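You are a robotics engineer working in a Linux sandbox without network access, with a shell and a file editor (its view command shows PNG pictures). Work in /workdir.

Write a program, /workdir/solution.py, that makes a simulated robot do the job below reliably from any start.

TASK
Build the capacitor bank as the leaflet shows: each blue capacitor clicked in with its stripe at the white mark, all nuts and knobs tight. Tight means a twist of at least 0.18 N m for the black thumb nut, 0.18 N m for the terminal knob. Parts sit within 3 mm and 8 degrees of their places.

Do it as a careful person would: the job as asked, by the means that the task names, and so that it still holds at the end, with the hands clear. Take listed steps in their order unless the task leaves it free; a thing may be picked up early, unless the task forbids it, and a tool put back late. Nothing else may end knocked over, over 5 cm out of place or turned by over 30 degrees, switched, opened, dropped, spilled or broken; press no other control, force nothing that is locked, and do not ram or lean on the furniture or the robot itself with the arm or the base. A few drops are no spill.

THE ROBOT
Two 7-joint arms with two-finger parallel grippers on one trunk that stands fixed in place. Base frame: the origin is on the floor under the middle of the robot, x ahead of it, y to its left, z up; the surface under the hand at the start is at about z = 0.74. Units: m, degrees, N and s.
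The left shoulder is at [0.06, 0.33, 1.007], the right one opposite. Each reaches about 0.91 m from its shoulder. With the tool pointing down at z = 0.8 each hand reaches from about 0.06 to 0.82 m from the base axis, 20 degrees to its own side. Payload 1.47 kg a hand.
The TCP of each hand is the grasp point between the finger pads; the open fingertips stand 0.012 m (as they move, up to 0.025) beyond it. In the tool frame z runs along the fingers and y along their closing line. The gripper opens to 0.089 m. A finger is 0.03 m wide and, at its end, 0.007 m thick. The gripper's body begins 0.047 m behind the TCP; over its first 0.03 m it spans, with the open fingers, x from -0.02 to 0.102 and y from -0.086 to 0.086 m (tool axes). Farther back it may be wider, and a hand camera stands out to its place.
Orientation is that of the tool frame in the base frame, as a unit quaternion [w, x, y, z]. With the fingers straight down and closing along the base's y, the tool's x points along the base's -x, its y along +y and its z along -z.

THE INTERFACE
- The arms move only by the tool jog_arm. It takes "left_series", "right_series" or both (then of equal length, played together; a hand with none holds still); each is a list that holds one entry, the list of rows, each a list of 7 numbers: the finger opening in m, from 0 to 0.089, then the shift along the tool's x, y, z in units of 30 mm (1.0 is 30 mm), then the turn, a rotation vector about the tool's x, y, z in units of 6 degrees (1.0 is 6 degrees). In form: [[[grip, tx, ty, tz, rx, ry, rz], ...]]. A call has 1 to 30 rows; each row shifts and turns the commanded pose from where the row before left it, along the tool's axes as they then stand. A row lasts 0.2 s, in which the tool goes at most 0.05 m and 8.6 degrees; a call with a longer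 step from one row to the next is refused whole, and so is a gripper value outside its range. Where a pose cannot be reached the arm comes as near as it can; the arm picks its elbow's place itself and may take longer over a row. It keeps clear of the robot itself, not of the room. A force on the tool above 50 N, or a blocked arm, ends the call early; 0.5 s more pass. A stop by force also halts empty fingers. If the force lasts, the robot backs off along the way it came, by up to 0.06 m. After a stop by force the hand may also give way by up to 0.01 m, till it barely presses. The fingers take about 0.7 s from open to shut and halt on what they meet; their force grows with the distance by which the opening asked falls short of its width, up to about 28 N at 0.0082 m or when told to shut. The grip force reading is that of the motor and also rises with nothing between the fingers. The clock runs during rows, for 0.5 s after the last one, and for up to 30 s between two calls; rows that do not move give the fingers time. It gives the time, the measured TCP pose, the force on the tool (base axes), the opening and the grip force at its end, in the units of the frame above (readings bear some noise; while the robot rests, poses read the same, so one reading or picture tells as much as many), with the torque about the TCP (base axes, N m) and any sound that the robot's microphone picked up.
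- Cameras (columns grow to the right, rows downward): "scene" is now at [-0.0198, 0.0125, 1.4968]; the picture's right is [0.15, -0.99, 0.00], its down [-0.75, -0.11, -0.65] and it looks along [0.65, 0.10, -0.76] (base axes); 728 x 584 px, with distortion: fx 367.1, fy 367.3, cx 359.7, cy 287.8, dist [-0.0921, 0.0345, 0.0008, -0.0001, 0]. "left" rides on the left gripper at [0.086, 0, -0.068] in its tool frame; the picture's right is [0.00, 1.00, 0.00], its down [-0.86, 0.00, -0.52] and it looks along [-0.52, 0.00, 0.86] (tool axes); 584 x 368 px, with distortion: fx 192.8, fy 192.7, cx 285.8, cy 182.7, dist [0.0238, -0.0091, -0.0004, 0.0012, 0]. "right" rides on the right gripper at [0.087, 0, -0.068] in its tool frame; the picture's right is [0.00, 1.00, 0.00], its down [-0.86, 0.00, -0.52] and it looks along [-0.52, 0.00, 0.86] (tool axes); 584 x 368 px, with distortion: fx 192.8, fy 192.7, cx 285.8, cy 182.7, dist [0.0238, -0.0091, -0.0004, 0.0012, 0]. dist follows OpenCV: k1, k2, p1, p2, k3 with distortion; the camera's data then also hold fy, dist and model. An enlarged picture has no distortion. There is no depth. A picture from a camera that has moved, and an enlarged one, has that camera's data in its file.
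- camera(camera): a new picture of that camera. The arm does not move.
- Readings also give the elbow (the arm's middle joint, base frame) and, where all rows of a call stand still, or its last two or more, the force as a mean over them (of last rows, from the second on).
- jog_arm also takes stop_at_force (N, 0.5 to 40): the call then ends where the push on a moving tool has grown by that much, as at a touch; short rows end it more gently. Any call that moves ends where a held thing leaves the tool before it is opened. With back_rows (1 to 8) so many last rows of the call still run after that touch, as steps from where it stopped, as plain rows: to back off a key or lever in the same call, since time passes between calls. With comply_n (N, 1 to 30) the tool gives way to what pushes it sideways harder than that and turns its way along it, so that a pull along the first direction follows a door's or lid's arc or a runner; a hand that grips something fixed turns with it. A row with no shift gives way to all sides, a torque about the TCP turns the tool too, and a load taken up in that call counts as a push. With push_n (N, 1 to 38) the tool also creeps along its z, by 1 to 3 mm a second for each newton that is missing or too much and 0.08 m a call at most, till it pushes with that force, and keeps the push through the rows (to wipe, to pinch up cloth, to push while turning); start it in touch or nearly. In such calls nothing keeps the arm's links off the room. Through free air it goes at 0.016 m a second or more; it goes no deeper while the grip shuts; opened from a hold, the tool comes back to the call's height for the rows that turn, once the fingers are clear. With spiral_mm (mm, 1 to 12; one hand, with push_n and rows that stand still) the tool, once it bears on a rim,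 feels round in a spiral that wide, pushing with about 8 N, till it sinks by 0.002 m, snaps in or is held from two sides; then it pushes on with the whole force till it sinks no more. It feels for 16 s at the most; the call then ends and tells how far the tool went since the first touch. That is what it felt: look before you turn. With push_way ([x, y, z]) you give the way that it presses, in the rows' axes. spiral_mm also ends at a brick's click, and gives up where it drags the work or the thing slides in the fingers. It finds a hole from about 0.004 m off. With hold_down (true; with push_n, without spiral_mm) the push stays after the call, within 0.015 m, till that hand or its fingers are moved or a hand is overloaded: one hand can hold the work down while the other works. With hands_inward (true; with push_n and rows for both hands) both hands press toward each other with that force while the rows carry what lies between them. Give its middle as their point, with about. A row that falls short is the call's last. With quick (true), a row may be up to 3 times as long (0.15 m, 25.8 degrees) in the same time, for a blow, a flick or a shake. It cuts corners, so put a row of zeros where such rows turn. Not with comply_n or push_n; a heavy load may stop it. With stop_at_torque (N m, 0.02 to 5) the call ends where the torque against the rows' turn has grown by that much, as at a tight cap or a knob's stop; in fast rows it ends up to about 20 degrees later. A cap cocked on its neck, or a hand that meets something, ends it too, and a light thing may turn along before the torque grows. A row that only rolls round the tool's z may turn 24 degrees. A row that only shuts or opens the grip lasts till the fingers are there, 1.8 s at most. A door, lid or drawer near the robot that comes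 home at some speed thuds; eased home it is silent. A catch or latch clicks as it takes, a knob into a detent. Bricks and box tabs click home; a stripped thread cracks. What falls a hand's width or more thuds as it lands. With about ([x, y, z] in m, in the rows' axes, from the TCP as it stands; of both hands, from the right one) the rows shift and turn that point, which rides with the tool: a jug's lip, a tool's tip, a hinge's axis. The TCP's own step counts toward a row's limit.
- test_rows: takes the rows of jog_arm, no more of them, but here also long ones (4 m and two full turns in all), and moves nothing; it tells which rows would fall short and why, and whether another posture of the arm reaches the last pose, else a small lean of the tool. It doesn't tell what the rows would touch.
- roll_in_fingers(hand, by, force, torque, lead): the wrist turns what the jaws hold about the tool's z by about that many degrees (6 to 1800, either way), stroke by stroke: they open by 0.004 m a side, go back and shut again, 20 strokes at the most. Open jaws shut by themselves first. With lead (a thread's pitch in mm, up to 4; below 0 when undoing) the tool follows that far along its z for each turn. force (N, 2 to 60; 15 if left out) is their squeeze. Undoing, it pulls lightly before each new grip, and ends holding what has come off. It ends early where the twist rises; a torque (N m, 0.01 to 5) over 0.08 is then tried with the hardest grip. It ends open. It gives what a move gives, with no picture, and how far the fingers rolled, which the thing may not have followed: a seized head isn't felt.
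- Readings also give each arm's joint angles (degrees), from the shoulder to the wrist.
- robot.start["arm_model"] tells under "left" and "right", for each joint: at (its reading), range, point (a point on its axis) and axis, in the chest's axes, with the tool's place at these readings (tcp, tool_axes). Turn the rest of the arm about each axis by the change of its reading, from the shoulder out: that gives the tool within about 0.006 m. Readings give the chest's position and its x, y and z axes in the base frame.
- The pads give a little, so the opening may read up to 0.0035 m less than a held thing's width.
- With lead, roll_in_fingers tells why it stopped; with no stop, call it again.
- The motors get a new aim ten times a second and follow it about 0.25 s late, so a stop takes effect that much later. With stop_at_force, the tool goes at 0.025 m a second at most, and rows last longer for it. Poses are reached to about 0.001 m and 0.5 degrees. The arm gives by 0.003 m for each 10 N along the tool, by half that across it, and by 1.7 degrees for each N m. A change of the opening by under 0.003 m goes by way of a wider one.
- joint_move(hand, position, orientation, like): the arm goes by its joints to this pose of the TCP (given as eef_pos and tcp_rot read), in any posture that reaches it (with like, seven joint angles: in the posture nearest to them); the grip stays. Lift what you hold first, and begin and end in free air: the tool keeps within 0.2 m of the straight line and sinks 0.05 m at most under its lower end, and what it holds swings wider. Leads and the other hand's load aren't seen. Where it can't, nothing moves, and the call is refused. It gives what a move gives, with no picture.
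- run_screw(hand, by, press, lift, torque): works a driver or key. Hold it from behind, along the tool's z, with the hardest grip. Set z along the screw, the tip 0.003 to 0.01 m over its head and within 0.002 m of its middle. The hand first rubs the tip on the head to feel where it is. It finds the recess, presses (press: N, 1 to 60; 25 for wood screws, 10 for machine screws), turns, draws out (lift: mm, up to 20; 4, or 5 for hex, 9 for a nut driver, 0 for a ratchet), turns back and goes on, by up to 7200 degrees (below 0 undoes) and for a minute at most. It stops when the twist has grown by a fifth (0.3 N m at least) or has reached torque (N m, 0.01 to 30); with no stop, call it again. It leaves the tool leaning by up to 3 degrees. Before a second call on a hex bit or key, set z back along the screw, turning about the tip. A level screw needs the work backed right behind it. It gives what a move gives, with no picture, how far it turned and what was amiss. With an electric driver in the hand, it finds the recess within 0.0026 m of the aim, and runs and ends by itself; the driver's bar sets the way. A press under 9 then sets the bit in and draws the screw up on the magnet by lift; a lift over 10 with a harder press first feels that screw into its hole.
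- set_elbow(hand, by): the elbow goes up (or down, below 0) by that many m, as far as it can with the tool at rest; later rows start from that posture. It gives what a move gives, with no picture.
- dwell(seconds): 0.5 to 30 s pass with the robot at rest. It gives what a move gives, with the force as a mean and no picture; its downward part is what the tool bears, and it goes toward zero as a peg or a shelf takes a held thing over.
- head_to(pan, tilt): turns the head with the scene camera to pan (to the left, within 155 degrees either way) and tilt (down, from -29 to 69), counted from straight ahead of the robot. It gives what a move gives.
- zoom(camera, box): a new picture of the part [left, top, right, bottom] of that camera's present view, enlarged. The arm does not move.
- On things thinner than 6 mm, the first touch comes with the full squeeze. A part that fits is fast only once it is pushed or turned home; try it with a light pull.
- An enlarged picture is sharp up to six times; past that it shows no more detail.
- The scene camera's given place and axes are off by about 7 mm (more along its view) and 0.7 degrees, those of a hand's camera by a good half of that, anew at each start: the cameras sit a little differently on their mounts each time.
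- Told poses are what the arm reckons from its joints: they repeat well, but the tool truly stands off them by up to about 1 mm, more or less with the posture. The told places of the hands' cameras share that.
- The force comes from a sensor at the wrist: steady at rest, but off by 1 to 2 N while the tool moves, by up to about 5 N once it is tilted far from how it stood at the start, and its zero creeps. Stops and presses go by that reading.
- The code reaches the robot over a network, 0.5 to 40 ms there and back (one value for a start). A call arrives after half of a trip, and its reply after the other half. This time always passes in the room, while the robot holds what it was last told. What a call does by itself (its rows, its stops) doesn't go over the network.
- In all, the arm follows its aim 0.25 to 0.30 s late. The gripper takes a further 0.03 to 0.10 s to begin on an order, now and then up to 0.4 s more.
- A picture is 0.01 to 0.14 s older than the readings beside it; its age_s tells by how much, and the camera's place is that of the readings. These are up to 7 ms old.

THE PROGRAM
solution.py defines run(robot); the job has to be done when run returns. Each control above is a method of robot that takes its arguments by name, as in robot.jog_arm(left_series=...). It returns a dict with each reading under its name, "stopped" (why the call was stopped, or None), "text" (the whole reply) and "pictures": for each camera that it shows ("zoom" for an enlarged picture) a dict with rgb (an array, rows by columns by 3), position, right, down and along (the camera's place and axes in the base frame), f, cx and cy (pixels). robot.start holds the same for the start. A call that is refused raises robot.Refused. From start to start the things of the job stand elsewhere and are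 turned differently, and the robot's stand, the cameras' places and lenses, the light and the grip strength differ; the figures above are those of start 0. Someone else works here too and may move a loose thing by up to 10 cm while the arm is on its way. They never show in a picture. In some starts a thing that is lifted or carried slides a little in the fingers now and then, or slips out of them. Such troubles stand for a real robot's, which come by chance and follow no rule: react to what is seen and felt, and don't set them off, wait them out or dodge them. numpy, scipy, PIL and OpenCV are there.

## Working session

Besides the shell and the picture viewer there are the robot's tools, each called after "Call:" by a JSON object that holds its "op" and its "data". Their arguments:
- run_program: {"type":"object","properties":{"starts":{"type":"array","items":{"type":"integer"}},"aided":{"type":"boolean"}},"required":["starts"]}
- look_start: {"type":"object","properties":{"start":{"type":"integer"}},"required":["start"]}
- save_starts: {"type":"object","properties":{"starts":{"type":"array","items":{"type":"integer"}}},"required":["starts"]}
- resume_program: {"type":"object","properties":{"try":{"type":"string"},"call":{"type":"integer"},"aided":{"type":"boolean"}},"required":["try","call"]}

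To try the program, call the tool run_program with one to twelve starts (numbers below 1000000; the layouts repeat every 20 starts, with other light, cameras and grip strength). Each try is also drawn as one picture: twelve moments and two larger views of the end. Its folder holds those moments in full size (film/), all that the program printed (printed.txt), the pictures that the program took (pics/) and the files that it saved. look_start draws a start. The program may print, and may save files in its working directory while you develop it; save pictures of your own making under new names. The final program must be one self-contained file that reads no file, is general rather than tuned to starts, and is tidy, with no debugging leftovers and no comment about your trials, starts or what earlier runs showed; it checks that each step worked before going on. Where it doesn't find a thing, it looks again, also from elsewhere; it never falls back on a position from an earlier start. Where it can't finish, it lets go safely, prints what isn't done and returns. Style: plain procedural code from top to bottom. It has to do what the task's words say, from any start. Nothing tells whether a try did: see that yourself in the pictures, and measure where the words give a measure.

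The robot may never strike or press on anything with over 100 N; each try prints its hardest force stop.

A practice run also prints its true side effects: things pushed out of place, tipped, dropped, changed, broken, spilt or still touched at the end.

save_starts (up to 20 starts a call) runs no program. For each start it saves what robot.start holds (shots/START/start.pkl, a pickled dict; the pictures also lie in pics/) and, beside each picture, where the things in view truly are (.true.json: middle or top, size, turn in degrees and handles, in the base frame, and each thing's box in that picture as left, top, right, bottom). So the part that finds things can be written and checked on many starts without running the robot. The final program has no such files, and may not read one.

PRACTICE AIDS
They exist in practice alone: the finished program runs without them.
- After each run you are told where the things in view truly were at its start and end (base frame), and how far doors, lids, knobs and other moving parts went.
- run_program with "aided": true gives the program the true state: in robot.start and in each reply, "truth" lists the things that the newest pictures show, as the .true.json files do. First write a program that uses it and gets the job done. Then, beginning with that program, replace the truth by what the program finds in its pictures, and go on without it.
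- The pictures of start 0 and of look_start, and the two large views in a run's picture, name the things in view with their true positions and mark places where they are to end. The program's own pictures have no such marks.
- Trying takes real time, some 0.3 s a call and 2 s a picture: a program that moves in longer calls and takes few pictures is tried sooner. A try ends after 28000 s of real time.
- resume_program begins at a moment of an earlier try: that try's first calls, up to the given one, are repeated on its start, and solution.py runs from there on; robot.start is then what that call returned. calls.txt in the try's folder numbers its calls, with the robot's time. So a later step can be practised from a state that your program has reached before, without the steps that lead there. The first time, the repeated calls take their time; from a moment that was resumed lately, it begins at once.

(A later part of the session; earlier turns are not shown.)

```bash
cd /workdir/dev; cat src/a_model.py src/c_move.py
```

```text
"""Builds the capacitor bank that the leaflet shows.

Lengths are in mm and angles in degrees. A pose is a 4x4 matrix in the base frame, with z counted
from the bench top. Every thing is a dict with its kind and its pose; a part's origin is in its
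underside. The scene camera finds the things, the hand cameras measure them.
"""
import contextlib
import functools
import itertools
import re

import cv2
import numpy as np
from numpy.linalg import inv, norm
from scipy.optimize import least_squares
from scipy.sparse import coo_matrix
from scipy.sparse.csgraph import dijkstra
from scipy.spatial.transform import Rotation

BENCH = np.array([0.0, 0.0, 740.0])
SHOULDER = {"left": np.array([60.0, 330.0, 267.0]), "right": np.array([60.0, -330.0, 267.0])}
FLIP = np.diag([1.0, -1, -1, 1])
RANDOM = np.random.default_rng(0)


# ---------------------------------------------------------------- poses

def pose(x=0.0, y=0.0, z=0.0, yaw=0.0):
    c, s = np.cos(np.radians(yaw)), np.sin(np.radians(yaw))
    return np.array([[c, -s, 0, x], [s, c, 0, y], [0, 0, 1, z], [0, 0, 0, 1]])


def frame(axes, origin):
    out = np.eye(4)
    out[:3, :3], out[:3, 3] = axes, origin
    return out


def motion(steps):
    """Poses from steps, each a shift and a rotation vector."""
    steps = np.asarray(steps, float)
    flat = steps.reshape(-1, 6)
    out = np.tile(np.eye(4), (len(flat), 1, 1))
    out[:, :3, :3] = Rotation.from_rotvec(np.radians(flat[:, 3:])).as_matrix()
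    out[:, :3, 3] = flat[:, :3]
    return out.reshape(steps.shape[:-1] + (4, 4))


def step_of(at):
    return np.r_[at[:3, 3], Rotation.from_matrix(at[:3, :3]).as_rotvec(degrees=True)]


def placed(poses, points):
    return np.asarray(points, float) @ np.swapaxes(poses[..., :3, :3], -1, -2) + poses[..., None, :3, 3]


def wrap(angle):
    return (angle + 180) % 360 - 180


def direction(vector):
    return np.degrees(np.arctan2(vector[1], vector[0]))


def lean_of(at):
    """The angle between a part's own z and the vertical."""
    return np.degrees(np.arccos(np.clip(at[2, 2], -1, 1)))


def tool_pose(position, heading, tilt=0.0, roll=0.0):
    """Fingers down and the camera's side towards heading; a tilt above 0 lifts the camera."""
    return pose(*position, heading) @ FLIP @ motion([0, 0, 0, roll, tilt, 0])


def heading_of(tool):
    return direction(tool[:2, 1]) + 90


# ---------------------------------------------------------------- the parts' shapes

STOCK = {"strap": 1, "snubber": 1, "capacitor": 6, "red bar": 1, "blue bar": 1, "red knob": 1, "blue knob": 1, "nut": 2}
THREADED = ("nut", "red knob", "blue knob")
ROUND = ("capacitor", *THREADED)
CUPS = [(x, y) for y in (58, -4) for x in (-52, 0, 52)]

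# How well each colour in a picture fits a material, its own colour first. Shade, glare and mirroring give the others.
LOOKS = {
    "blue": {"blue": 1, "black": 0.45, "grey": 0.3, "white": 0.3, "teal": 0.15},
    "red": {"red": 1, "copper": 0.6, "white": 0.3},
    "copper": {"copper": 1, "yellow": 0.8, "white": 0.75, "black": 0.4, "green": 0.3},
    "yellow": {"yellow": 1, "copper": 0.7, "white": 0.2},
    "brass": {"yellow": 1, "copper": 1, "green": 0.6, "black": 0.5, "grey": 0.4, "white": 0.6},
    "black": {"black": 1, "grey": 1, "white": 0.3, "green": 0.3, "yellow": 0.2, "teal": 0.15},
    "white": {"white": 1, "grey": 0.9, "black": 0.3},
    "metal": dict.fromkeys(("white", "grey", "black", "green", "teal"), 1),
    "green": {"green": 1, "white": 0.8, "teal": 0.5, "grey": 0.35, "black": 0.35, "yellow": 0.3},
    "mat": {"teal": 1, "white": 0.3, "green": 0.4, "grey": 0.2, "black": 0.15},
    "print": dict.fromkeys(("white", "grey", "black", "blue", "red", "copper", "yellow", "green", "teal"), 1),
}
MATERIALS = list(LOOKS)


def block(x0, x1, y0, y1, z0, z1, material):
    (x0, x1), (y0, y1) = sorted((x0, x1)), sorted((y0, y1))
    return np.array([[x0, y0], [x1, y0], [x1, y1], [x0, y1]], float), z0, z1, material


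def rod(x, y, radius, z0, z1, material):
    angles = np.arange(16) * np.pi / 8
    return np.c_[x + radius * np.cos(angles), y + radius * np.sin(angles)], z0, z1, material


def bar_solids(material):
    return [block(-11, 34, -10, 10, 0, 4, "copper"), block(34, 70, -10.5, 10.5, 0, 4.2, material),
            block(65.5, 70, -10.5, 10.5, 4.2, 22, material), block(66, 69.5, -10, 10, 22, 34, "copper")]


def knob_solids(material):
    return [rod(0, 0, 7, 0, 9, "brass"), rod(0, 0, 13, 9, 22.8, material)]


def board_solids():
    solids = [block(-116, 116, -96, 96, 0, 3, "white"), block(-110, 110, -90, 90, 3, 14, "green")]
    for x, y in CUPS:
        solids += [rod(x, y, 21, 14, 24, "black"), block(x - 8, x + 8, y - 26, y - 21, 14, 24, "white")]
    for side, material in ((-1, "red"), (1, "blue")):
        solids += [rod(92 * side, 27, 6, 14, 64, "brass"), rod(92 * side, 27, 3, 64, 82.5, "white"),
                   block(55 * side, 103 * side, -79, -55, 14, 34, material),
                   block(31 * side, 55 * side, -78, -56, 14, 34, "brass"),
                   rod(43 * side, -67, 3, 34, 48.2, "white")]
    return solids


SOLIDS = {
    "board": board_solids(),
    "leaflet": [block(-210, 210, low / 2.75 - 96, 96 - low / 2.75, low, high, "print" if high > 20 else "white")
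                for low, high in itertools.pairwise((0, 8, 18, 30, 48, 72, 100, 132, 165, 198, 231, 264))],
    "strap": [block(-106, 106, -20, 20, 0, 10, "yellow")],
    "snubber": [block(-23, 23, -13, 13, 0, 34, "yellow"), block(-53, -23, -9, 9, 23, 24, "white"),
                block(23, 53, -9, 9, 23, 24, "white")],
    "capacitor": [rod(0, 0, 17.4, 0, 50, "blue"), rod(0, 0, 9.5, 49, 50.1, "metal"),
                  block(-6.5, 6.5, -17.5, -9.5, 7, 50.1, "white")],
    "red bar": bar_solids("red"),
    "blue bar": bar_solids("blue"),
    "red knob": knob_solids("red"),
    "blue knob": knob_solids("blue"),
    "nut": [rod(0, 0, 6.8, 0, 5, "brass"), rod(0, 0, 13, 5, 16, "black")],
}
MAIN_MATERIAL = {"board": "green", "leaflet": "white", "strap": "yellow", "snubber": "yellow",
                 "capacitor": "blue", "red bar": "red", "blue bar": "blue", "red knob": "red",
                 "blue knob": "blue", "nut": "black"}


def corners(solid):
    outline, z0, z1, _ = solid
    return np.vstack([np.c_[outline, np.full(len(outline), z)] for z in (z0, z1)])


def faces(solid):
    """The outward normals of a solid's faces, and how far along them the faces lie."""
    outline, z0, z1, _ = solid
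    sides = np.roll(outline, -1, 0) - outline
    normals = np.c_[sides[:, 1], -sides[:, 0], np.zeros(len(sides))]
    return np.vstack([normals, (0, 0, 1), (0, 0, -1)]), np.r_[(normals[:, :2] * outline).sum(1), z1, -z0]


def within(outline, points):
    sides = np.roll(outline, -1, 0) - outline
    offsets = points[:, None, :2] - outline
    return (sides[:, 0] * offsets[..., 1] >= sides[:, 1] * offsets[..., 0]).all(1)


def spread(low, high, pitch):
    count = max(1, round((high - low) / pitch))
    return low + (np.arange(count) + 0.5) * (high - low) / count, (high - low) / count


def skin(solids, pitch):
    """Samples of the outer surface, as rows of point, normal, area and material."""
    out = []
    for solid in solids:
        outline, z0, z1, material = solid
        (xs, dx), (ys, dy) = (spread(outline[:, k].min(), outline[:, k].max(), pitch) for k in (0, 1))
        grid = np.array(list(itertools.product(xs, ys)))
        rows = [[x, y, z, 0, 0, up, dx * dy] for x, y in grid[within(outline, grid)] for z, up in ((z0, -1), (z1, 1))]
        zs, dz = spread(z0, z1, pitch)
        for start, end in zip(outline, np.roll(outline, -1, 0)):
            along = (end - start) / norm(end - start)
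            lengths, dl = spread(0, norm(end - start), pitch)
            rows += [[*(start + t * along), z, along[1], -along[0], 0, dl * dz] for t in lengths for z in zs]
        rows = np.c_[rows, np.full(len(rows), MATERIALS.index(material))]
        for other in solids:
            probe = rows[:, :3] + 0.05 * rows[:, 3:6]
            rows = rows[~(within(other[0], probe) & (probe[:, 2] > other[1]) & (probe[:, 2] < other[2]))]
        out.append(rows)
    return np.vstack(out)


CORNERS = {kind: np.vstack([corners(solid) for solid in solids]) for kind, solids in SOLIDS.items()}
MIDDLE = {kind: (points.min(0) + points.max(0)) / 2 for kind, points in CORNERS.items()}
SIZE = {kind: norm(points - MIDDLE[kind], axis=1).max() for kind, points in CORNERS.items()}
PITCH = {kind: 2.5 + size / 14 for kind, size in SIZE.items()}
SKIN = {kind: skin(SOLIDS[kind], pitch) for kind, pitch in PITCH.items()}
# The leaflet is known by its foot: a white strip with the mat round it.
SKIN["leaflet"] = skin([block(-210, 210, -96, -56, 0, 1, "white"), block(-250, 250, -136, -56, 0, 0.5, "mat")], 9)


def corners_of(thing):
    return placed(thing["pose"], CORNERS[thing["kind"]])


def turned_about(kind, at, flip, yaw):
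    """A part's pose after turns about its x and then its z, through its middle."""
    return at @ pose(*MIDDLE[kind]) @ motion([0, 0, 0, flip, 0, 0]) @ pose(yaw=yaw) @ pose(*-MIDDLE[kind])


def middle_of(thing):
    return placed(thing["pose"], [MIDDLE[thing["kind"]]])[0]


# An edge sample is a point, its outward normal, the colour weights that are higher inside than
# outside (OTHER for any change), and where it shows: on the side far from the camera, the near side, or on any.
FAR, NEAR, ANY = -1, 1, 0
BLUER, REDDER, WARMER = (0, -1, 1), (1, -1, 0), (1, 0, -1)
LIGHTER, DARKER, HOLLOW, OTHER = (1, 0, 0), (0, -1, 0), (-0.5, -0.3, -0.3), (0, 0, 0)


def ring(x, y, z, radius, weights, shows, count):
    angles = (np.arange(count) + 0.5) * 2 * np.pi / count
    return [[x + radius * c, y + radius * s, z, c, s, 0, *weights, shows] for c, s in zip(np.cos(angles), np.sin(angles))]


def border(x0, x1, y0, y1, z, weights, shows, count, skip=None):
    """A rectangle's sides, without the one whose outward normal has the x given as skip."""
    (x0, x1), rows = sorted((x0, x1)), []
    for t in np.linspace(0.15, 0.85, count):
        x, y = x0 + t * (x1 - x0), y0 + t * (y1 - y0)
        rows += [[x, y0, z, 0, -1], [x, y1, z, 0, 1], [x0, y, z, -1, 0], [x1, y, z, 1, 0]]
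    return [[*row, 0, *weights, shows] for row in rows if row[3] != skip]


def board_edges():
    rows = []
    for x, y in CUPS:
        for pad in (y - 6, y + 6):
            rows += border(x - 4.56, x + 4.56, pad - 2.07, pad + 2.07, 14.2, LIGHTER, ANY, 2)
        wall = ring(x, y, 14, 20.85, DARKER, NEAR, 24) + ring(x, y, 23.6, 20.85, DARKER, FAR, 24)
        rows += [row for row in wall if row[4] > -0.8]
        rows += border(x - 8.05, x + 8.05, y - 26.05, y - 21, 23, LIGHTER, FAR, 3)
    for side, weights in ((-1, REDDER), (1, BLUER)):
        rows += border(55 * side, 103 * side, -79.05, -54.95, 32.86, weights, FAR, 8, -side)
        rows += border(55 * side, 102 * side, -79.05, -54.95, 14.9, weights, NEAR, 8, -side)
        rows += border(31 * side, 55 * side, -78.04, -55.96, 32.7, WARMER, FAR, 5, side)
        rows += ring(104 * side, -33, 14.84, 2.85, LIGHTER, ANY, 10) + ring(104 * side, 84, 14.84, 2.85, LIGHTER, ANY, 10)
    return rows


def bar_edges(weights):
    return (border(-11, 34, -9.85, 9.85, 4, OTHER, ANY, 12) + ring(0, 0, 4, 3.7, OTHER, ANY, 20) + ring(22, 0, 4, 3.1, OTHER, ANY, 16)
            + border(34, 70, -10.5, 10.5, 4.1, weights, FAR, 4, 1) + border(66, 69.5, -9.8, 9.8, 33.8, OTHER, FAR, 6))


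def knob_edges(weights):
    return (ring(0, 0, 21.6, 13.1, weights, FAR, 40) + ring(0, 0, 9.6, 13.1, weights, NEAR, 40)
            + ring(0, 0, 22.8, 3.28, HOLLOW, ANY, 32))


EDGES = {kind: np.array(rows, float) for kind, rows in {
    "board": board_edges(),
    "strap": border(-106, 106, -20, 20, 9.7, OTHER, FAR, 20) + border(-106, 106, -20, 20, 0.3, OTHER, NEAR, 20)
    + ring(-92, 0, 10, 3.6, HOLLOW, ANY, 20) + ring(92, 0, 10, 3.6, HOLLOW, ANY, 20),
    "snubber": border(-23, 23, -13, 13, 31.4, WARMER, FAR, 6)
    + sum((border(32 * side, 52.85 * side, -8.85, 8.85, 24, OTHER, ANY, 8, -side)
           + ring(43 * side, 0, 24, 3.8, OTHER, ANY, 20) for side in (-1, 1)), []),
    "capacitor": ring(0, 0, 49.6, 17.1, OTHER, FAR, 48) + ring(0, 0, 1.6, 17.4, BLUER, NEAR, 48)
    + ring(0, 0, 50, 16.6, OTHER, NEAR, 40) + ring(0, 0, 50, 9.47, OTHER, ANY, 40),
    "red bar": bar_edges(REDDER),
    "blue bar": bar_edges(BLUER),
    "red knob": knob_edges(REDDER),
    "blue knob": knob_edges(BLUER),
    "nut": ring(0, 0, 16, 11.8, OTHER, ANY, 40) + ring(0, 0, 5.5, 12.9, DARKER, NEAR, 24) + ring(0, 0, 16, 3.28, HOLLOW, ANY, 32),
}.items()}


def tip_reach(width):
    """How far the fingertips stand beyond the TCP at this opening."""
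    return np.sqrt(55 ** 2 - (width / 2 - 9) ** 2) - 30


def hand_solids(width):
    """The fingers with their links, the gripper's body, the camera and the wrist, in the tool frame."""
    tip, pad = tip_reach(width), width / 2
    solids = [block(-22, 102, -86, 86, -80, -47, "black"), block(66, 114, -47, 47, -100, -56, "black"),
              rod(0, 0, 55, -280, -80, "black")]
    for side in (-1, 1):
        for thickness, low, high in ((7, 0, 11), (13, 11, 30), (20, 30, 44), (31, 44, 57), (43, 57, 72)):
            solids.append(block(-15, 15, side * pad, side * (pad + thickness), tip - high, tip - low, "black"))
    return solids


# ---------------------------------------------------------------- moving the arms

ARMS = {hand: {"grip": 89.0, "held": None, "exact": False, "parked": False} for hand in SHOULDER}
OTHER_HAND = {"left": "right", "right": "left"}
PARK = {"left": tool_pose((200, 720, 280), 70), "right": tool_pose((200, -720, 280), -70)}
PARK_JOINTS = (-65, -12, 0, 121, 0, 71, 0)
OVER_ALL = 92


class Setback(Exception):
    """A step went wrong, and what is on the bench has to be looked at again."""


def call(control, **arguments):
    reply = getattr(WORLD["robot"], control)(**arguments)
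    WORLD["readings"].update(reply)
    for sound in re.findall("snap|pop", str(reply.get("heard"))):
        WORLD["heard"], WORLD["clicks"] = sound, WORLD["clicks"] + (1 if sound == "snap" else -1)
    return reply


def told(hand):
    w, x, y, z = WORLD["readings"][hand + "_tcp_rot"]
    return frame(Rotation.from_quat([x, y, z, w]).as_matrix(), np.array(WORLD["readings"][hand + "_eef_pos"]) * 1000 - BENCH)


def opening(hand):
    return WORLD["readings"][hand + "_gripper_width"] * 1000


def raised(at, height):
    return pose(z=height) @ at


def wrist_of(hand, tools):
    """How far out the wrist is against the arm's length, and the angle of the last joint."""
    wrist = tools[..., :3, 3] - 247 * tools[..., :3, 2] - SHOULDER[hand]
    radius = norm(wrist[..., :2], axis=-1)
    forearm = np.stack([wrist[..., 0], wrist[..., 1], -0.27 * radius], -1)
    hinge = np.cross(tools[..., :3, 2], forearm)
    turn = np.degrees(np.arctan2(-(tools[..., :3, 0] * hinge).sum(-1), (tools[..., :3, 1] * hinge).sum(-1)))
    return np.where(radius > 190, np.hypot(radius - 76, wrist[..., 2]) - 630, np.inf), turn


def reachable(hand, tools, lift=0, spare=0):
    """Whether the hand gets to these tool poses, and to the same ones lifted."""
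    beyond, turn = wrist_of(hand, tools)
    return (np.maximum(beyond, wrist_of(hand, raised(tools, lift))[0]) < -spare) & (abs(turn) < 158)


@functools.cache
def hand_points(width, pitch):
    """Points on the hand's surface and along its rims, in the tool frame."""
    solids = hand_solids(width)
    points = [skin(solids, 2 * pitch)[:, :3]]
    for outline, z0, z1, _ in solids:
        for start, end in zip(outline, np.roll(outline, -1, 0)):
            rim = np.linspace(start, end, int(norm(end - start) / pitch) + 1, endpoint=False)
            points += [np.c_[rim, np.full(len(rim), z)] for z in (z0, z1)]
    return np.vstack(points)


def headroom(tools, points, heights):
    """The least height of these tool points over what is under them."""
    world = placed(tools, points)
    return (world[..., 2] - height_at(heights, world)).min(-1)


def rows_to(start, path, grip, pace):
    rows = []
    for goal in path:
        whole = step_of(inv(start) @ goal)
        count = int(max(norm(whole[:3]) / pace, norm(whole[3:]) / 8.4)) + 1
        shares = motion(np.outer(np.arange(count + 1) / count, whole))
        for before, after in zip(shares, shares[1:]):
            step = step_of(inv(before) @ after)
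            rows.append([float(value) for value in (grip / 1000, *step[:3] / 30, *step[3:] / 6)])
        start = goal
    return rows


def glide(hand, path, grip=None, pace=48, **options):
    """Moves the tool through these poses and tells why it stopped, if it did."""
    arm = ARMS[hand]
    arm["grip"], arm["parked"] = arm["grip"] if grip is None else float(np.clip(grip, 0, 89)), False
    rows, arm["aim"] = rows_to(arm["aim"], path, arm["grip"], pace), path[-1]
    for first in range(0, len(rows), 30):
        stopped = call("jog_arm", **{hand + "_series": [rows[first:first + 30]]}, **options)["stopped"]
        if stopped:
            break
    if stopped or "push_n" in options:
        arm["aim"], arm["exact"] = told(hand), False
    held = arm["held"]
    if held and ("left the tool" in (stopped or "") or opening(hand) < 0.45 * held["width"]):
        arm["held"], WORLD["lost at"], WORLD["slipped"] = None, told(hand)[:3, 3], True
        raise Setback(f"the {held['kind']} slipped out")
    return stopped


def elbow_drift(hand):
    """How far the joints are from the posture with the elbow upright."""
    joints, tool = np.array(WORLD["readings"][hand + "_joint angles"]), told(hand)
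    upright = -np.sign(SHOULDER[hand][1]) * direction(tool[:3, 3] - 247 * tool[:3, 2] - SHOULDER[hand])
    return np.array([joints[0] - upright, 0, joints[2], 0, 0, 0, 0])


def move_joints(hand, goal, like):
    x, y, z, w = Rotation.from_matrix(goal[:3, :3]).as_quat()
    call("joint_move", hand=hand, position=((goal[:3, 3] + BENCH) / 1000).tolist(),
         orientation=[float(value) for value in (w, x, y, z)], like=[float(angle) for angle in like])
    ARMS[hand].update(aim=goal, exact=True)


def settle(hand):
    """In free air, makes the arm's own aim the same as the one noted here, and brings an empty arm's elbow upright."""
    arm = ARMS[hand]
    for _ in range(5):
        drift = elbow_drift(hand) * (not arm["held"] and lean_of(arm["aim"]) > 145)
        move_joints(hand, arm["aim"], WORLD["readings"][hand + "_joint angles"] - np.clip(drift, -30, 30))
        if not 15 < abs(elbow_drift(hand)).max() < abs(drift).max():
            break


def untwist(hand):
    """If the empty arm's wrist or elbow has flipped over, takes it back to its plain posture at its parking place."""
    arm, joints = ARMS[hand], WORLD["readings"][hand + "_joint angles"]
    if joints[5] < 5 or abs(joints[4]) > 110 or abs(elbow_drift(hand)).max() > 85:
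        glide(hand, [raised(arm["aim"], max(230 - arm["aim"][2, 3], 1))])
        arm["aim"], arm["exact"] = told(hand), False
        with contextlib.suppress(WORLD["robot"].Refused):
            move_joints(hand, PARK[hand], PARK_JOINTS)


def home_in(hand, goal):
    """Goes to a pose close by, then takes out the sideways error that the arm still tells."""
    glide(hand, [goal])
    miss = (goal - told(hand))[:2, 3]
    if 0.35 < norm(miss) < 4:
        glide(hand, [pose(*miss) @ goal])
    return pose(*(ARMS[hand]["aim"] - goal)[:2, 3])


def danger(height, room):
    """What each mm of carrying costs, this much higher than need be and this near the bench's edge."""
    return height / 12 + np.maximum(90 - room, 0) / 6


def low_track(hand, ends, heights, radius):
    """The corners of the least dangerous way for a carried part of this radius."""
    disc = cv2.getStructuringElement(cv2.MORPH_ELLIPSE, (2 * int(radius / 5) + 1,) * 2)
    tops = cv2.dilate(heights[::5, ::5], disc)[::3, ::3]
    spots = GRID_LOW + 15 * np.stack(np.indices(tops.shape)[::-1], -1).reshape(-1, 2)
    bench = cv2.fillConvexPoly(np.zeros(tops.shape, np.uint8), ((WORLD["outline"] - GRID_LOW) / 15).round().astype(np.int32), 1)
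    costs = 1 + danger(tops, 15 * cv2.distanceTransform(bench, cv2.DIST_L2, 3)).ravel()
    costs += 50 * (abs(norm(spots - SHOULDER[hand][:2], axis=1) - 465) > 225)
    cells = np.arange(tops.size).reshape(tops.shape)
    here = np.tile(cells[:-1, 1:-1].ravel(), 4)
    there = here + np.repeat([1, tops.shape[1] - 1, tops.shape[1], tops.shape[1] + 1], len(here) // 4)
    links = coo_matrix(((costs[here] + costs[there]) * norm(spots[here] - spots[there], axis=1), (here, there)), (tops.size,) * 2)
    first, last = (norm(spots - end, axis=1).argmin() for end in ends)
    onward, track = dijkstra(links, False, last, True)[1], [first]
    while onward[track[-1]] >= 0:
        track.append(onward[track[-1]])
    return cv2.approxPolyDP(spots[track].astype(np.float32), 12, False)[1:-1, 0]


def route(hand, start, goal, points, heights, detour=None):
    """Poses from over start to over goal that keep the tool's points above the heights, or None.

    With a detour, a part is being carried: that goes round things rather than over them.
    """
    leans = [step_of(inv(tool_pose((0, 0, 0), heading_of(end))) @ end)[3:] for end in (start, goal)]
    turn, (first, last) = wrap(heading_of(goal) - heading_of(start)), (start[:2, 3], goal[:2, 3])
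    joint, carrying = WORLD["readings"][hand + "_joint angles"][6] * np.sign(SHOULDER[hand][1]), detour is not None
    tracks = [[(1 - pull) * (first + last) / 2 + pull * SHOULDER[hand][:2]] for pull in (0, 0.2, 0.4)]
    best = np.inf, None
    for vias, spin, timing in itertools.product([detour] * carrying + tracks, (turn, turn - np.copysign(360, turn)), range(4)):
        track = np.array([first, *vias, last])
        covered = np.r_[0, norm(np.diff(track, axis=0), axis=1).cumsum()]
        keys = np.c_[track, covered / (covered[-1] + 1e-6)]
        if timing:
            pivot = (0, len(track) // 2, len(track) - 1)[timing - 1]
            keys = np.c_[np.insert(track, pivot, track[pivot], 0), np.arange(len(track) + 1) > pivot]
        keys[-1, 2] = 1
        swing = np.hypot(spin, norm(leans[1] - leans[0])) * 5.7
        lengths = np.maximum(norm(np.diff(keys[:, :2], axis=0), axis=1), swing * np.diff(keys[:, 2])) + 1e-6
        if lengths.sum() > best[0]:
            continue
        along = np.cumsum([0] + [length / (4 * count) for length in lengths for count in [int(length / 44) + 1] for _ in range(4 * count)])
        x, y, share = (np.interp(along, np.r_[0, lengths.cumsum()], keys[:, k]) for k in range(3))
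        zero = np.zeros((len(along), 3))
        tools = (motion(np.c_[x, y, zero, heading_of(start) + spin * share]) @ tool_pose((0, 0, 0), 0)
                 @ motion(np.c_[zero, leans[0] + np.outer(share, leans[1] - leans[0])]))
        turns = np.unwrap(wrist_of(hand, raised(tools, start[2, 3]))[1], period=360)
        turns += 360 * round((joint - turns[0]) / 360) * (abs(turns[0]) > 160)
        if abs(turns).max() > max(166, abs(turns[0]) + 3):
            continue
        need = -headroom(tools, points, heights)
        end = max(need[-1], goal[2, 3])
        need = np.where(abs(along[:, None] - along) < 30, need, -np.inf).max(1)
        need[0], need[-1] = max(need[0], start[2, 3]), max(need[-1], end)
        need = np.minimum(np.maximum.accumulate(need), np.maximum.accumulate(need[::-1])[::-1])
        z = tools[:, 2, 3] = (need - (1 if carrying else 0.4) * abs(along[:, None] - along)).max(1)
        cost = along[-1] + 4 * (z.max() - max(start[2, 3], goal[2, 3]))
        if carrying:
            cost += danger(np.maximum(z - start[2, 3] - 21, 0), np.array([room_to_edge(spot) for spot in zip(x, y)]))[1:] @ np.diff(along)
        if cost < best[0] and wrist_of(hand, tools)[0].max() < max(4, wrist_of(hand, start)[0]):
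            best = cost, [*tools[::4], raised(goal, end - goal[2, 3])]
    return best[1]


def way_to(hand, start, goal, held=None, grip=89, others=THINGS):
    """An empty hand goes over everything; a held part is carried as low as is safe."""
    heights = height_map(others, 9)
    if held:
        points = np.vstack([hand_points(round(held["width"]), 12), placed(held["grasp"], SKIN[held["kind"]][:, :3])])
        detour = low_track(hand, (start[:2, 3], goal[:2, 3]), heights, min(SIZE[held["kind"]] + 12, 60))
        return route(hand, start, goal, points, heights + 21, detour)
    return route(hand, start, goal, hand_points(round(grip), 12), np.maximum(heights + 12, OVER_ALL))


def with_halts(start, path):
    """The path with halts at its corners, which the lagging arm would cut."""
    out, before = [], np.zeros(3)
    for at in path:
        move = (at - start)[:3, 3]
        if norm(move) > 3:
            out += [start] * 2 * bool(move @ before < 0.6 * norm(move) * norm(before))
            before = move
        if not np.allclose(at, start, atol=0.01):
            out, start = out + [at], at
    return out + [path[-1]] * (not out)


def rise(hand):
    """Lifts an empty hand straight out from among the things."""
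    arm = ARMS[hand]
    lift = OVER_ALL - placed(arm["aim"], hand_points(round(arm["grip"]), 12))[:, 2].min()
    if lift > 1:
        glide(hand, [raised(arm["aim"], lift)])
    if not arm["exact"]:
        settle(hand)


def travel(hand, goal, grip=89):
    """Takes the hand to the goal, or to the lowest free place straight above it."""
    arm = ARMS[hand]
    if not arm["held"]:
        if goal is not PARK[hand]:
            park(OTHER_HAND[hand])
        rise(hand)
        untwist(hand)
    path = way_to(hand, arm["aim"], goal, arm["held"], grip)
    if path is None:
        raise Setback(f"the {hand} hand has no free way")
    stopped = glide(hand, with_halts(arm["aim"], path), None if arm["held"] else grip)
    miss = step_of(inv(arm["aim"]) @ told(hand))
    if stopped or norm(miss[:3]) > 12 or norm(miss[3:]) > 4:
        arm["aim"], arm["exact"] = told(hand), False
        raise Setback(f"the {hand} hand did not get through: {stopped}")
    if not arm["exact"] or norm(miss[:3]) > 2.5 or norm(miss[3:]) > 1.2 or (not arm["held"] and abs(elbow_drift(hand)).max() > 15):
        settle(hand)


def park(hand):
    if not ARMS[hand]["parked"]:
        travel(hand, PARK[hand])
        ARMS[hand]["parked"] = True


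def arm_agrees(hand, goals):
    """Asks the arm whether it can go on through these poses, by way of the ones between."""
    park(OTHER_HAND[hand])
    start, rows = ARMS[hand]["aim"], []
    for goal in goals:
        path = route(hand, start, goal, np.zeros((1, 3)), np.zeros(GRID_SHAPE, np.int16))
        if path is None:
            return False
        for at in path[3:-1:3] + path[-1:]:
            step, start = step_of(inv(start) @ at), at
            rows.append([float(value) for value in (0.08, *step[:3] / 30, *step[3:] / 6)])
    try:
        return not any("fall short" in key for key in call("test_rows", **{hand + "_series": [rows]}))
    except WORLD["robot"].Refused:
        return False
```

```bash
cd /workdir/dev; sed -n 1,360p src/e_work.py
```

```text
# ---------------------------------------------------------------- planning grasps

STEPS = ([("capacitor", pose(x, y, 14)) for x, y in CUPS] + [("strap", pose(0, 27, 64))]
         + [("nut", pose(x, 27, 74)) for x in (-92, 92)]
         + [("red bar", pose(-43, -67, 34, 180)), ("blue bar", pose(43, -67, 34)), ("snubber", pose(0, -67, 15)),
            ("red knob", pose(-43, -67, 39)), ("blue knob", pose(43, -67, 39))])

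# How each kind is put in. The fingers take it this far along its x, with their tips this far above
# its underside, at this width. Its underside can first touch at "entry" and goes down to "rest".
BAR = {"along": 55, "tips": 1.6, "width": 21, "entry": 48.2, "rest": 34, "slack": 1.6, "force": 5}
KNOB = {"along": 0, "tips": 7.5, "width": 26, "entry": 48.2, "rest": 45, "slack": 1.8, "force": 4, "seated tips": 12.5}
FITTING = {
    "capacitor": {"along": 0, "tips": 12, "width": 35, "entry": 24, "rest": 14, "force": 17, "seated tips": 50},
    "strap": {"along": 0, "tips": 2, "width": 40, "entry": 82.5, "rest": 64, "slack": 2.5, "force": 5},
    "nut": {"along": 0, "tips": 2, "width": 26, "entry": 82.5, "rest": 79.8, "slack": 1.4, "force": 4, "seated tips": 3},
    "snubber": {"along": 0, "tips": 10, "width": 26, "entry": 25.2, "rest": 15, "slack": 2.5, "force": 5},
    "red bar": BAR, "blue bar": BAR, "red knob": KNOB, "blue knob": KNOB,
}
TORQUE = 0.3


def patch(xs, ys, zs):
    return np.array(list(itertools.product(xs, ys, zs)), float)


# Other ways to hold a part: the axis to close along, the width, the points that the pads may bear
# on, how many of them they must, and the points that the fingers have to miss.
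NOTHING = np.zeros((0, 3))
BAR_PINCHES = [(1, 21, np.vstack([patch(range(36, 70, 3), [0], [2]), patch([68], [0], range(5, 22, 3))]), 6, NOTHING),
               (0, 4.5, patch([67.7], range(-8, 9, 4), range(10, 33, 4)), 8, patch([67.7], range(-11, 12, 2), [0, 5])),
               (2, 4, patch(range(4, 50, 5), range(-8, 9, 4), [2]), 10, patch([65, 70], range(-11, 12, 2), [2]))]
KNOB_PINCHES = [(1, 26, patch([0], [0], np.arange(10, 22, 1.5)), 4, NOTHING)]
PINCHES = {
    "capacitor": [(1, 35, patch([0], [0], range(3, 48, 3)), 4, NOTHING)],
    "strap": [(1, 40, patch(range(-12, 13, 6), [0], (3, 5, 7)), 10, NOTHING)],
    "nut": [(1, 26, patch([0], [0], np.arange(6, 14.1, 1)), 5, NOTHING)],
    "snubber": [(1, 26, patch(range(-12, 13, 6), [0], range(5, 32, 5)), 8, NOTHING),
                (0, 46, patch([0], range(-10, 11, 2), [*range(3, 21, 2), 27, 29, 31]), 5, patch([0], range(-9, 10, 2), [23.5])),
                (2, 34, patch(range(-12, 13, 6), range(-10, 11, 4), [17]), 8, NOTHING)],
    "red bar": BAR_PINCHES, "blue bar": BAR_PINCHES, "red knob": KNOB_PINCHES, "blue knob": KNOB_PINCHES,
}


def fitting_grip(kind, spin, tips="tips"):
    """The tool's pose on an upright part that is to be put in."""
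    fitting = FITTING[kind]
    return tool_pose((fitting["along"], 0, fitting[tips] + tip_reach(fitting["width"])), spin)


def fitting_options(kind, seat):
    """The grips, the part's poses at rest that go with them, and their costs."""
    spins = range(0, 360, 20) if kind in THREADED else (0, 180, 12, -12, 168, -168, 24, -24) if kind in ROUND else (0, 180)
    turns = range(0, 360, 30) if kind in THREADED else (0, 180) if kind == "strap" else (0,)
    rest = raised(seat, FITTING[kind]["rest"] - seat[2, 3])
    pairs = list(itertools.product(spins, turns))
    costs = [3 * abs((spin + 90) % 180 - 90) * (kind == "capacitor") + 60 * ("bar" in kind and spin == 0) for spin, _ in pairs]
    return (np.array([fitting_grip(kind, spin) for spin, _ in pairs]),
            np.array([rest @ pose(yaw=turn) for _, turn in pairs]), np.array(costs))


def untried(pick):
    """Whether no pick like this one has failed."""
    return not any(norm(step[:3]) < 12 and norm(step[3:]) < 18 for step in (step_of(inv(other) @ pick) for other in FAILED_PICKS))


def direct_plan(thing, seat):
    """The hand, the grip and the rest on the board with which a part goes straight in, or None."""
    kind, width = thing["kind"], FITTING[thing["kind"]]["width"]
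    if lean_of(thing["pose"]) > 8:
        return None
    grips, rests, costs = fitting_options(kind, seat)
    picks, places, options = thing["pose"] @ grips, WORLD["board"]["pose"] @ rests @ grips, []
    for hand in ARMS:
        turns = wrist_of(hand, picks)[1], wrist_of(hand, places)[1]
        total = costs + 0.5 * abs(turns[0] - turns[1]) + 0.3 * abs(turns[1]) + 0.1 * abs(turns[0]) + 25 * ARMS[hand]["parked"]
        total += RANDOM.random(len(total)) * WORLD["whim"]
        options += [(total[k], hand, k) for k in np.flatnonzero(reachable(hand, picks, 80) & reachable(hand, places, 50))]
    near, wide = height_map(things_but(thing), 1), height_map(things_but(thing), 3 if on_mat(thing) else 1)
    for _, hand, k in sorted(options):
        if (headroom(picks[k], hand_points(width + (14 if on_mat(thing) else 8), 4), wide) > 0.5
                and headroom(places[k], hand_points(width + 8, 4), near) > 0.5 and untried(picks[k])):
            if way_to(hand, picks[k], places[k], {"kind": kind, "grasp": inv(grips[k]), "width": width}, others=things_but(thing)):
                return hand, grips[k], rests[k]
    return None


@functools.cache
def pinch_grips(kind, number):
    """All sound tool poses of a pinch, in the part's frame, with their costs."""
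    axis, width, bearing_points, least, forbidden = PINCHES[kind][number]
    axes = np.eye(3)[:, [(axis + 2) % 3, axis, (axis + 1) % 3]]
    tip = tip_reach(width)
    turns = [motion([0, 0, 0, 0, angle, 0]) @ pose(yaw=flip) for angle in range(0, 360, 10) for flip in (0, 180)]
    shifts = [pose(x, 0, depth - tip) for x in range(-21, 22, 3) for depth in (*np.arange(-14, 15, 2), 18, 22, 27, 33)]
    grips = (frame(axes, bearing_points.mean(0)) @ np.array(turns)[:, None] @ np.array(shifts)).reshape(-1, 4, 4)
    on, off, whole = (placed(inv(grips), points) for points in (bearing_points, forbidden, SKIN[kind][::3, :3]))
    touching = (abs(on[..., 0]) < 13.5) & (on[..., 2] < tip - 1) & (on[..., 2] > tip - 37)
    good = ((touching.sum(1) >= least) & (whole[..., 2].min(1) > -42)
            & ~((abs(off[..., 0]) < 17) & (off[..., 2] < tip + 2)).any(1))
    depth = np.where(touching, np.minimum(tip - on[..., 2], 15 - abs(on[..., 0])), 0).max(1)
    costs = 90 * least / np.clip(touching.sum(1), 1, 3 * least) + 4 * np.maximum(9 - depth, 0) + 0.5 * abs(on[..., 0].mean(1))
    return grips[good], costs[good]


def tilt_cost(tilts):
    return np.where((tilts > -36) & (tilts < 64), np.where(tilts < 0, -0.8, 0.5) * tilts, np.inf)


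def regrips(kind, at):
    """Ways to take a part as it lies and to set it down as near upright as may be.

    They are given as arrays of costs, widths, grips in the part's frame, and the tool's heights and tilts at setting down.
    """
    level = direction(at[2, :2]) if lean_of(at) > 1 else 0
    spins = [pose(yaw=level + turn) for turn in range(0, 180, 15)] if kind in ROUND else [np.eye(4)]
    flank, another_go = (1, 0, 0) if kind in ROUND else (0, 1, 0), 20 if over_board(placed(at, [MIDDLE[kind]])[0], 30) else 250
    rests = [((0, 0, 1), 0), (flank, another_go), (np.negative(flank), another_go), ((0, 0, -1), 2 * another_go)]
    ways = [([], [], np.zeros((0, 4, 4)), [], [])]
    for (number, (axis, width, *_)), spin in itertools.product(enumerate(PINCHES[kind]), spins):
        slant = abs(np.degrees(np.arcsin(np.clip((at @ spin)[2, axis], -1, 1))))
        if slant > 32:
            continue
        grips, costs = pinch_grips(kind, number)
        rim = np.vstack([corners(solid) for solid in hand_solids(width + 4)])
        picks = at @ spin @ grips
        costs = costs + 2 * slant + tilt_cost(np.degrees(np.arctan2(picks[:, 2, 0], -picks[:, 2, 2])))
        keep = np.isfinite(costs) & (picks[:, 2, :3] @ rim.T + picks[:, 2, 3:] > 0.8).all(1)
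        grips, costs = grips[keep], costs[keep]
        for (side, rank), lean in itertools.product(rests, (0, 15, -15)):
            if side[axis] or (side[2] < 0 and "bar" in kind):
                continue
            up = Rotation.from_rotvec(lean * np.eye(3)[axis], degrees=True).apply(side)
            ups = up @ grips[:, :3, :3]
            tilts = np.degrees(np.arctan2(ups[:, 0], -ups[:, 2]))
            heights = grips[:, :3, 3] @ up - (CORNERS[kind] @ up).min()
            total = costs + rank + 2 * abs(lean) + tilt_cost(tilts)
            good = np.isfinite(total) & ((ups @ rim.T).min(1) + heights > 1.5)
            ways.append((total[good], np.full(good.sum(), width), spin @ grips[good], heights[good], tilts[good]))
    return [np.concatenate(column) for column in zip(*ways)]


def shifting_options(thing):
    """The regrips within reach, the best first.

    Each is the hand, the width, the grip in the part's frame, and the tool's height, tilt and roll at setting down.
    """
    costs, widths, grips, heights, tilts = regrips(thing["kind"], thing["pose"])
    picks, options = thing["pose"] @ grips, []
    for hand in ARMS:
        total = costs + 0.15 * abs(wrist_of(hand, picks)[1]) + 40 * ARMS[hand]["parked"] + RANDOM.random(len(costs)) * WORLD["whim"]
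        options += [(total[k], hand, widths[k], grips[k], heights[k], tilts[k], 0) for k in np.flatnonzero(reachable(hand, picks, 85))]
    return [option[1:] for option in sorted(options, key=lambda option: option[0])]


def board_headings(pitch):
    """Headings all round, with those along the lanes between the board's parts among them."""
    return direction(WORLD["board"]["pose"][:2, 0]) + np.arange(0, 360, pitch)


def plucking_options(thing):
    """Ways to take a part by any two opposite sides and to set it down as it hangs, the best first.

    One that already lies free on the mat is set down aslant, to tip it onto another side.
    """
    kind, options = thing["kind"], []
    roll = 42 * (lean_of(thing["pose"]) > 20 and on_mat(thing))
    points = np.vstack([SKIN[kind][::1 + len(SKIN[kind]) // 400, :3], CORNERS[kind]])
    span = int(SIZE[kind] / 4)
    shifts = np.array([(x, depth) for x in range(-4 * span, 4 * span + 1, 3) for depth in range(-2 * span, 2 * span + 6, 2)])
    for heading, tilt in itertools.product(board_headings(10), range(-20, 61, 10)):
        tool, up = tool_pose(middle_of(thing), heading, tilt), tool_pose((0, 0, 0), 0, tilt, roll)[2, :3]
        x, y, z = placed(inv(tool) @ thing["pose"], points).T
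        beyond = np.maximum(abs(x - shifts[:, :1]) - 15, z - shifts[:, 1:])
        high, low, inner_high, inner_low = (np.where(beyond < rim, side * y, -1e3) for rim in (2.5, -2.5) for side in (1, -1))
        widths = high.max(1) + low.max(1)
        bearings = [(side >= side.max(1)[:, None] - 0.6) for side in (inner_high, inner_low)]
        one, other = (bearing @ np.c_[x, z] / bearing.sum(1)[:, None] for bearing in bearings)
        skew = norm(one - other, axis=1) / np.maximum(widths, 8)
        good = ((widths > 3) & (widths < 70) & (widths - inner_high.max(1) - inner_low.max(1) < 1.5)
                & (skew < 0.6) & (shifts[:, 1] - z.min() < 60))
        for k in np.flatnonzero(good):
            pick = tool @ pose(shifts[k, 0], (high[k].max() - low[k].max()) / 2, shifts[k, 1] - tip_reach(widths[k]))
            grip = inv(thing["pose"]) @ pick
            bearing_height = -(placed(inv(grip), CORNERS[kind]) @ up).min()
            fall = max(2 - (hand_points(round(widths[k]) + 16, 12) @ up).min() - bearing_height, 0)
            cost = (100 * skew[k] + 1.5 * norm(one[k] + other[k]) + 0.5 * abs(tilt) + 3 * fall
                    + 4 * max(beyond[k, bearings[0][k]].min() + 8, 0))
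            options += [(cost + 40 * ARMS[hand]["parked"] + RANDOM.random() * WORLD["whim"], hand, widths[k], grip,
                         bearing_height + fall, tilt, roll) for hand in ARMS if reachable(hand, pick, 70)]
    return [option[1:] for option in sorted(options, key=lambda option: option[0])]


def settled(at):
    """A part that is set down nearly upright rocks onto its underside."""
    return pose(*at[:2, 3], 0, direction(at[:2, 0])) if lean_of(at) < 20 else at


def free_places(hand, held, stance, start, seat, reserved):
    """Tool poses, as high and as tilted as the stance, that set the held part down on free mat, from where it is best taken on."""
    kind, heights = held["kind"], height_map(THINGS + reserved, 6)
    room = cv2.distanceTransform((heights == 0).astype(np.uint8), cv2.DIST_L2, 3)
    spots = [(x, y) for x in range(200, 760, 25) for y in range(-600, 601, 25) if room_to_edge((x, y)) > 45 + 0.4 * SIZE[kind]]
    tools = (np.array([pose(*spot) for spot in spots])[:, None]
             @ np.array([pose(yaw=heading) @ stance for heading in range(0, 360, 20)])).reshape(-1, 4, 4)
    tools = tools[reachable(hand, tools, 85, 10)]
    parts = tools @ held["grasp"]
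    footprints = placed(parts, CORNERS[kind][::1 + 3 * (kind in ROUND)])
    gaps = np.minimum(height_at(room, footprints).min(1), height_at(room, parts[:, :3, 3]))
    beyond, turns = wrist_of(hand, tools)
    costs = (norm(tools[:, :2, 3] - start[:2, 3], axis=1) + 0.5 * abs(turns - wrist_of(hand, start)[1])
             + abs(turns) * (180 - lean_of(stance)) / 40 + 4 * np.maximum(55 - gaps, 0)
             + 3 * np.maximum(110 - np.array([room_to_edge(part[:2, 3]) for part in parts]), 0))
    if lean_of(parts[0]) > 20:
        prices, _, grips, _, _ = regrips(kind, parts[0])
        onward = list(itertools.product(ARMS, grips[np.argsort(prices)[:40:5]]))
        costs += 3 * np.maximum(beyond + 130, 0) + 3 * np.maximum(110 - gaps, 0) + 0.5 * abs(turns)
    elif seat is not None:
        grips, rests, _ = fitting_options(kind, seat)
        places = WORLD["goal"] @ rests @ grips
        onward = [(taker, grip) for taker in ARMS
                  for grip in np.unique(grips[reachable(taker, places, 50)], axis=0)[::1 + 3 * (kind in THREADED)]]
        costs += 0.5 * norm(parts[:, :2, 3] - places[0, :2, 3], axis=1)
    else:
        onward = []
    costs += 600 * ~np.any([reachable(taker, parts @ grip, 80, 15) for taker, grip in onward], axis=0)
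    for k in np.argsort(costs + 1e4 * (gaps < 10))[:300]:
        if (gaps[k] >= 10 and headroom(tools[k], hand_points(round(held["width"]) + 16, 6), heights) > 0
                and not height_at(heights, placed(parts[k], SKIN[kind][:, :3])).any()
                and min(map(room_to_edge, footprints[k])) > 30):
            yield tools[k]


# ---------------------------------------------------------------- handling parts

def poised(thing, pick, width):
    """The pose just over a part from which the fingers go down to the pick in their own planes."""
    up = np.array([0, 0, 1]) - pick[2, 1] * pick[:3, 1]
    lift = corners_of(thing)[:, 2].max() + 6 - placed(pick, hand_points(round(width), 12))[:, 2].min()
    return pose(*up / up[2] * lift) @ pick


def reach_for(hand, thing, pick, width, spare):
    """Comes down over a part, with the fingers opened by spare beyond its width."""
    above = poised(thing, pick, width)
    travel(hand, above, width + spare)
    if on_mat(thing):
        glide(hand, [above])
    glide(hand, [above, pick], stop_at_force=5)
    if told(hand)[2, 3] > pick[2, 3] + 2.5:
        FAILED_PICKS.append(pick)
        raise Setback(f"a finger met something by the {thing['kind']}")


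def take(hand, thing, grip, width, spare):
    arm = ARMS[hand]
    reach_for(hand, thing, thing["pose"] @ grip, width, spare)
    glide(hand, [arm["aim"]], 0)
    if not 0.5 * width < opening(hand) < width + 5:
        glide(hand, [arm["aim"]], max(width, opening(hand)) + spare)
        give_up(thing)
        FAILED_PICKS.append(arm["aim"])
        WORLD["lost at"] = middle_of(thing)
        raise Setback(f"the fingers did not get the {thing['kind']}")
    grasp = inv(told(hand)) @ thing["pose"]
    grasp[1] = inv(grip)[1]
    forget(thing)
    arm["held"] = {"kind": thing["kind"], "grasp": motion(step_of(grasp)), "width": width}


def let_go(hand, spare):
    arm = ARMS[hand]
    held, arm["held"] = arm["held"], None
    THINGS.append({"kind": held["kind"], "pose": told(hand) @ held["grasp"]})
    if spare:
        glide(hand, [arm["aim"]], held["width"] + spare)
    return THINGS[-1]


def lower(hand, goal, force):
    """Lowers the held part till it bears with that force. After a touch the hand gives way, so it has to press on."""
    glide(hand, [goal], pace=3, stop_at_force=force)
    for _ in range(3):
        if clicked():
            return
        glide(hand, [ARMS[hand]["aim"]] * 8, push_n=force, push_way=(-ARMS[hand]["aim"][2, :3]).tolist())
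        if WORLD["readings"][hand + "_force"][2] > 0.5 * force:
            return


def set_down(hand, place):
    travel(hand, place)
    lower(hand, place, 3)
    thing = let_go(hand, 16)
    thing["pose"] = settled(thing["pose"])
    thing["pose"] = raised(thing["pose"], -corners_of(thing)[:, 2].min())
    rise(hand)


def put_back(hand):
    """Sets down what the hand still holds, on the nearest free mat, or else where it is."""
    arm, held = ARMS[hand], ARMS[hand]["held"]
    for skipped in (0, 5, 25, None):
        tool = arm["aim"]
        down = raised(tool, -placed(tool @ held["grasp"], CORNERS[held["kind"]])[:, 2].min())
        with contextlib.suppress(Setback):
            if skipped is None:
                lower(hand, down, 3)
                let_go(hand, 8)
            else:
                for place in itertools.islice(free_places(hand, held, pose(*-tool[:2, 3]) @ down, tool, None, []), skipped, skipped + 10):
                    if way_to(hand, tool, place, held):
                        return set_down(hand, place)
        if not arm["held"]:
            return


def nudge(thing):
    """Pushes a part that no grip frees towards more room, with the shut fingers."""
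    middle, size = middle_of(thing), SIZE[thing["kind"]]
    heights, own, points = height_map(things_but(thing), 1), height_map([thing], 3), hand_points(0, 7)
    room = cv2.distanceTransform((heights < middle[2]).astype(np.uint8), cv2.DIST_L2, 3)
    lengths, options = np.arange(-size - 20, 50, 8), []
    for way, turn, tilt, aside, lift in itertools.product(board_headings(15), range(0, 360, 90), (0, 30), (0, 6, -6, 11, -11), (-2, 6)):
        line = pose(*middle, way)
        tools = motion(np.c_[placed(line, patch(lengths, [aside], [lift])), np.zeros((len(lengths), 3))])
        tools = tools @ tool_pose((0, 0, 0), way + turn, tilt) @ pose(z=-tip_reach(0))
        last = np.cumprod(headroom(tools, points, heights) > 1).sum() - 1
        if last >= 0 and lengths[last] > 0 and headroom(tools[0], points, own) > 0:
            track = placed(line, patch(np.arange(4, lengths[last] + size + 10, 4), [0], [0]))
            gaps = height_at(room, track)
            gain = min(gaps[-1], 40) + 3 * min(gaps.min(), size) - 0.5 * abs(aside) - lift - 0.2 * tilt + RANDOM.random() * WORLD["whim"] / 3
            options += [(gain, hand, tools[0], tools[last]) for hand in ARMS
                        if reachable(hand, tools, 80).all() and room_to_edge(track[-1]) > 60]
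    if options:
        _, hand, first, last = max(options, key=lambda option: option[0])
        travel(hand, first, 0)
        if not glide(hand, [first], stop_at_force=5):
            glide(hand, [last], stop_at_force=8)
            glide(hand, [pose(*(first - last)[:2, 3] / 20) @ ARMS[hand]["aim"]])
        WORLD["lost at"], WORLD["slipped"] = middle, True


def shift(thing, seat, reserved=()):
    """Moves a measured part to free mat and turns it upright, or as near as one grip allows."""
    others, options = things_but(thing), functools.cache(lambda planner: planner(thing))
    for planner, spare, margin in ((shifting_options, 16, 3), (shifting_options, 9, 1), (plucking_options, 12, 2),
                                   (plucking_options, 8, 1), (shifting_options, 5, 0), (plucking_options, 5, 0)):
        heights, tried = height_map(others, margin), 0
        for hand, width, grip, height, *leans in options(planner):
            pick, points = thing["pose"] @ grip, hand_points(round(width + spare), 4)
            if headroom(pick, points, heights) < 0.5 or headroom(poised(thing, pick, width), points, heights) < 0.5 or not untried(pick):
                continue
            held = {"kind": thing["kind"], "grasp": inv(grip), "width": width}
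            forget(thing)
            stance = tool_pose((0, 0, height), 0, *leans)
            places = list(itertools.islice(free_places(hand, held, stance, pick, seat, list(reserved)), 40))
            onward = (place for place in places if not reserved and direct_plan(dict(held, pose=settled(place @ held["grasp"])), seat))
            places = [place for place in [*itertools.islice(onward, 2), *places[:3]] if way_to(hand, pick, place, held)]
```

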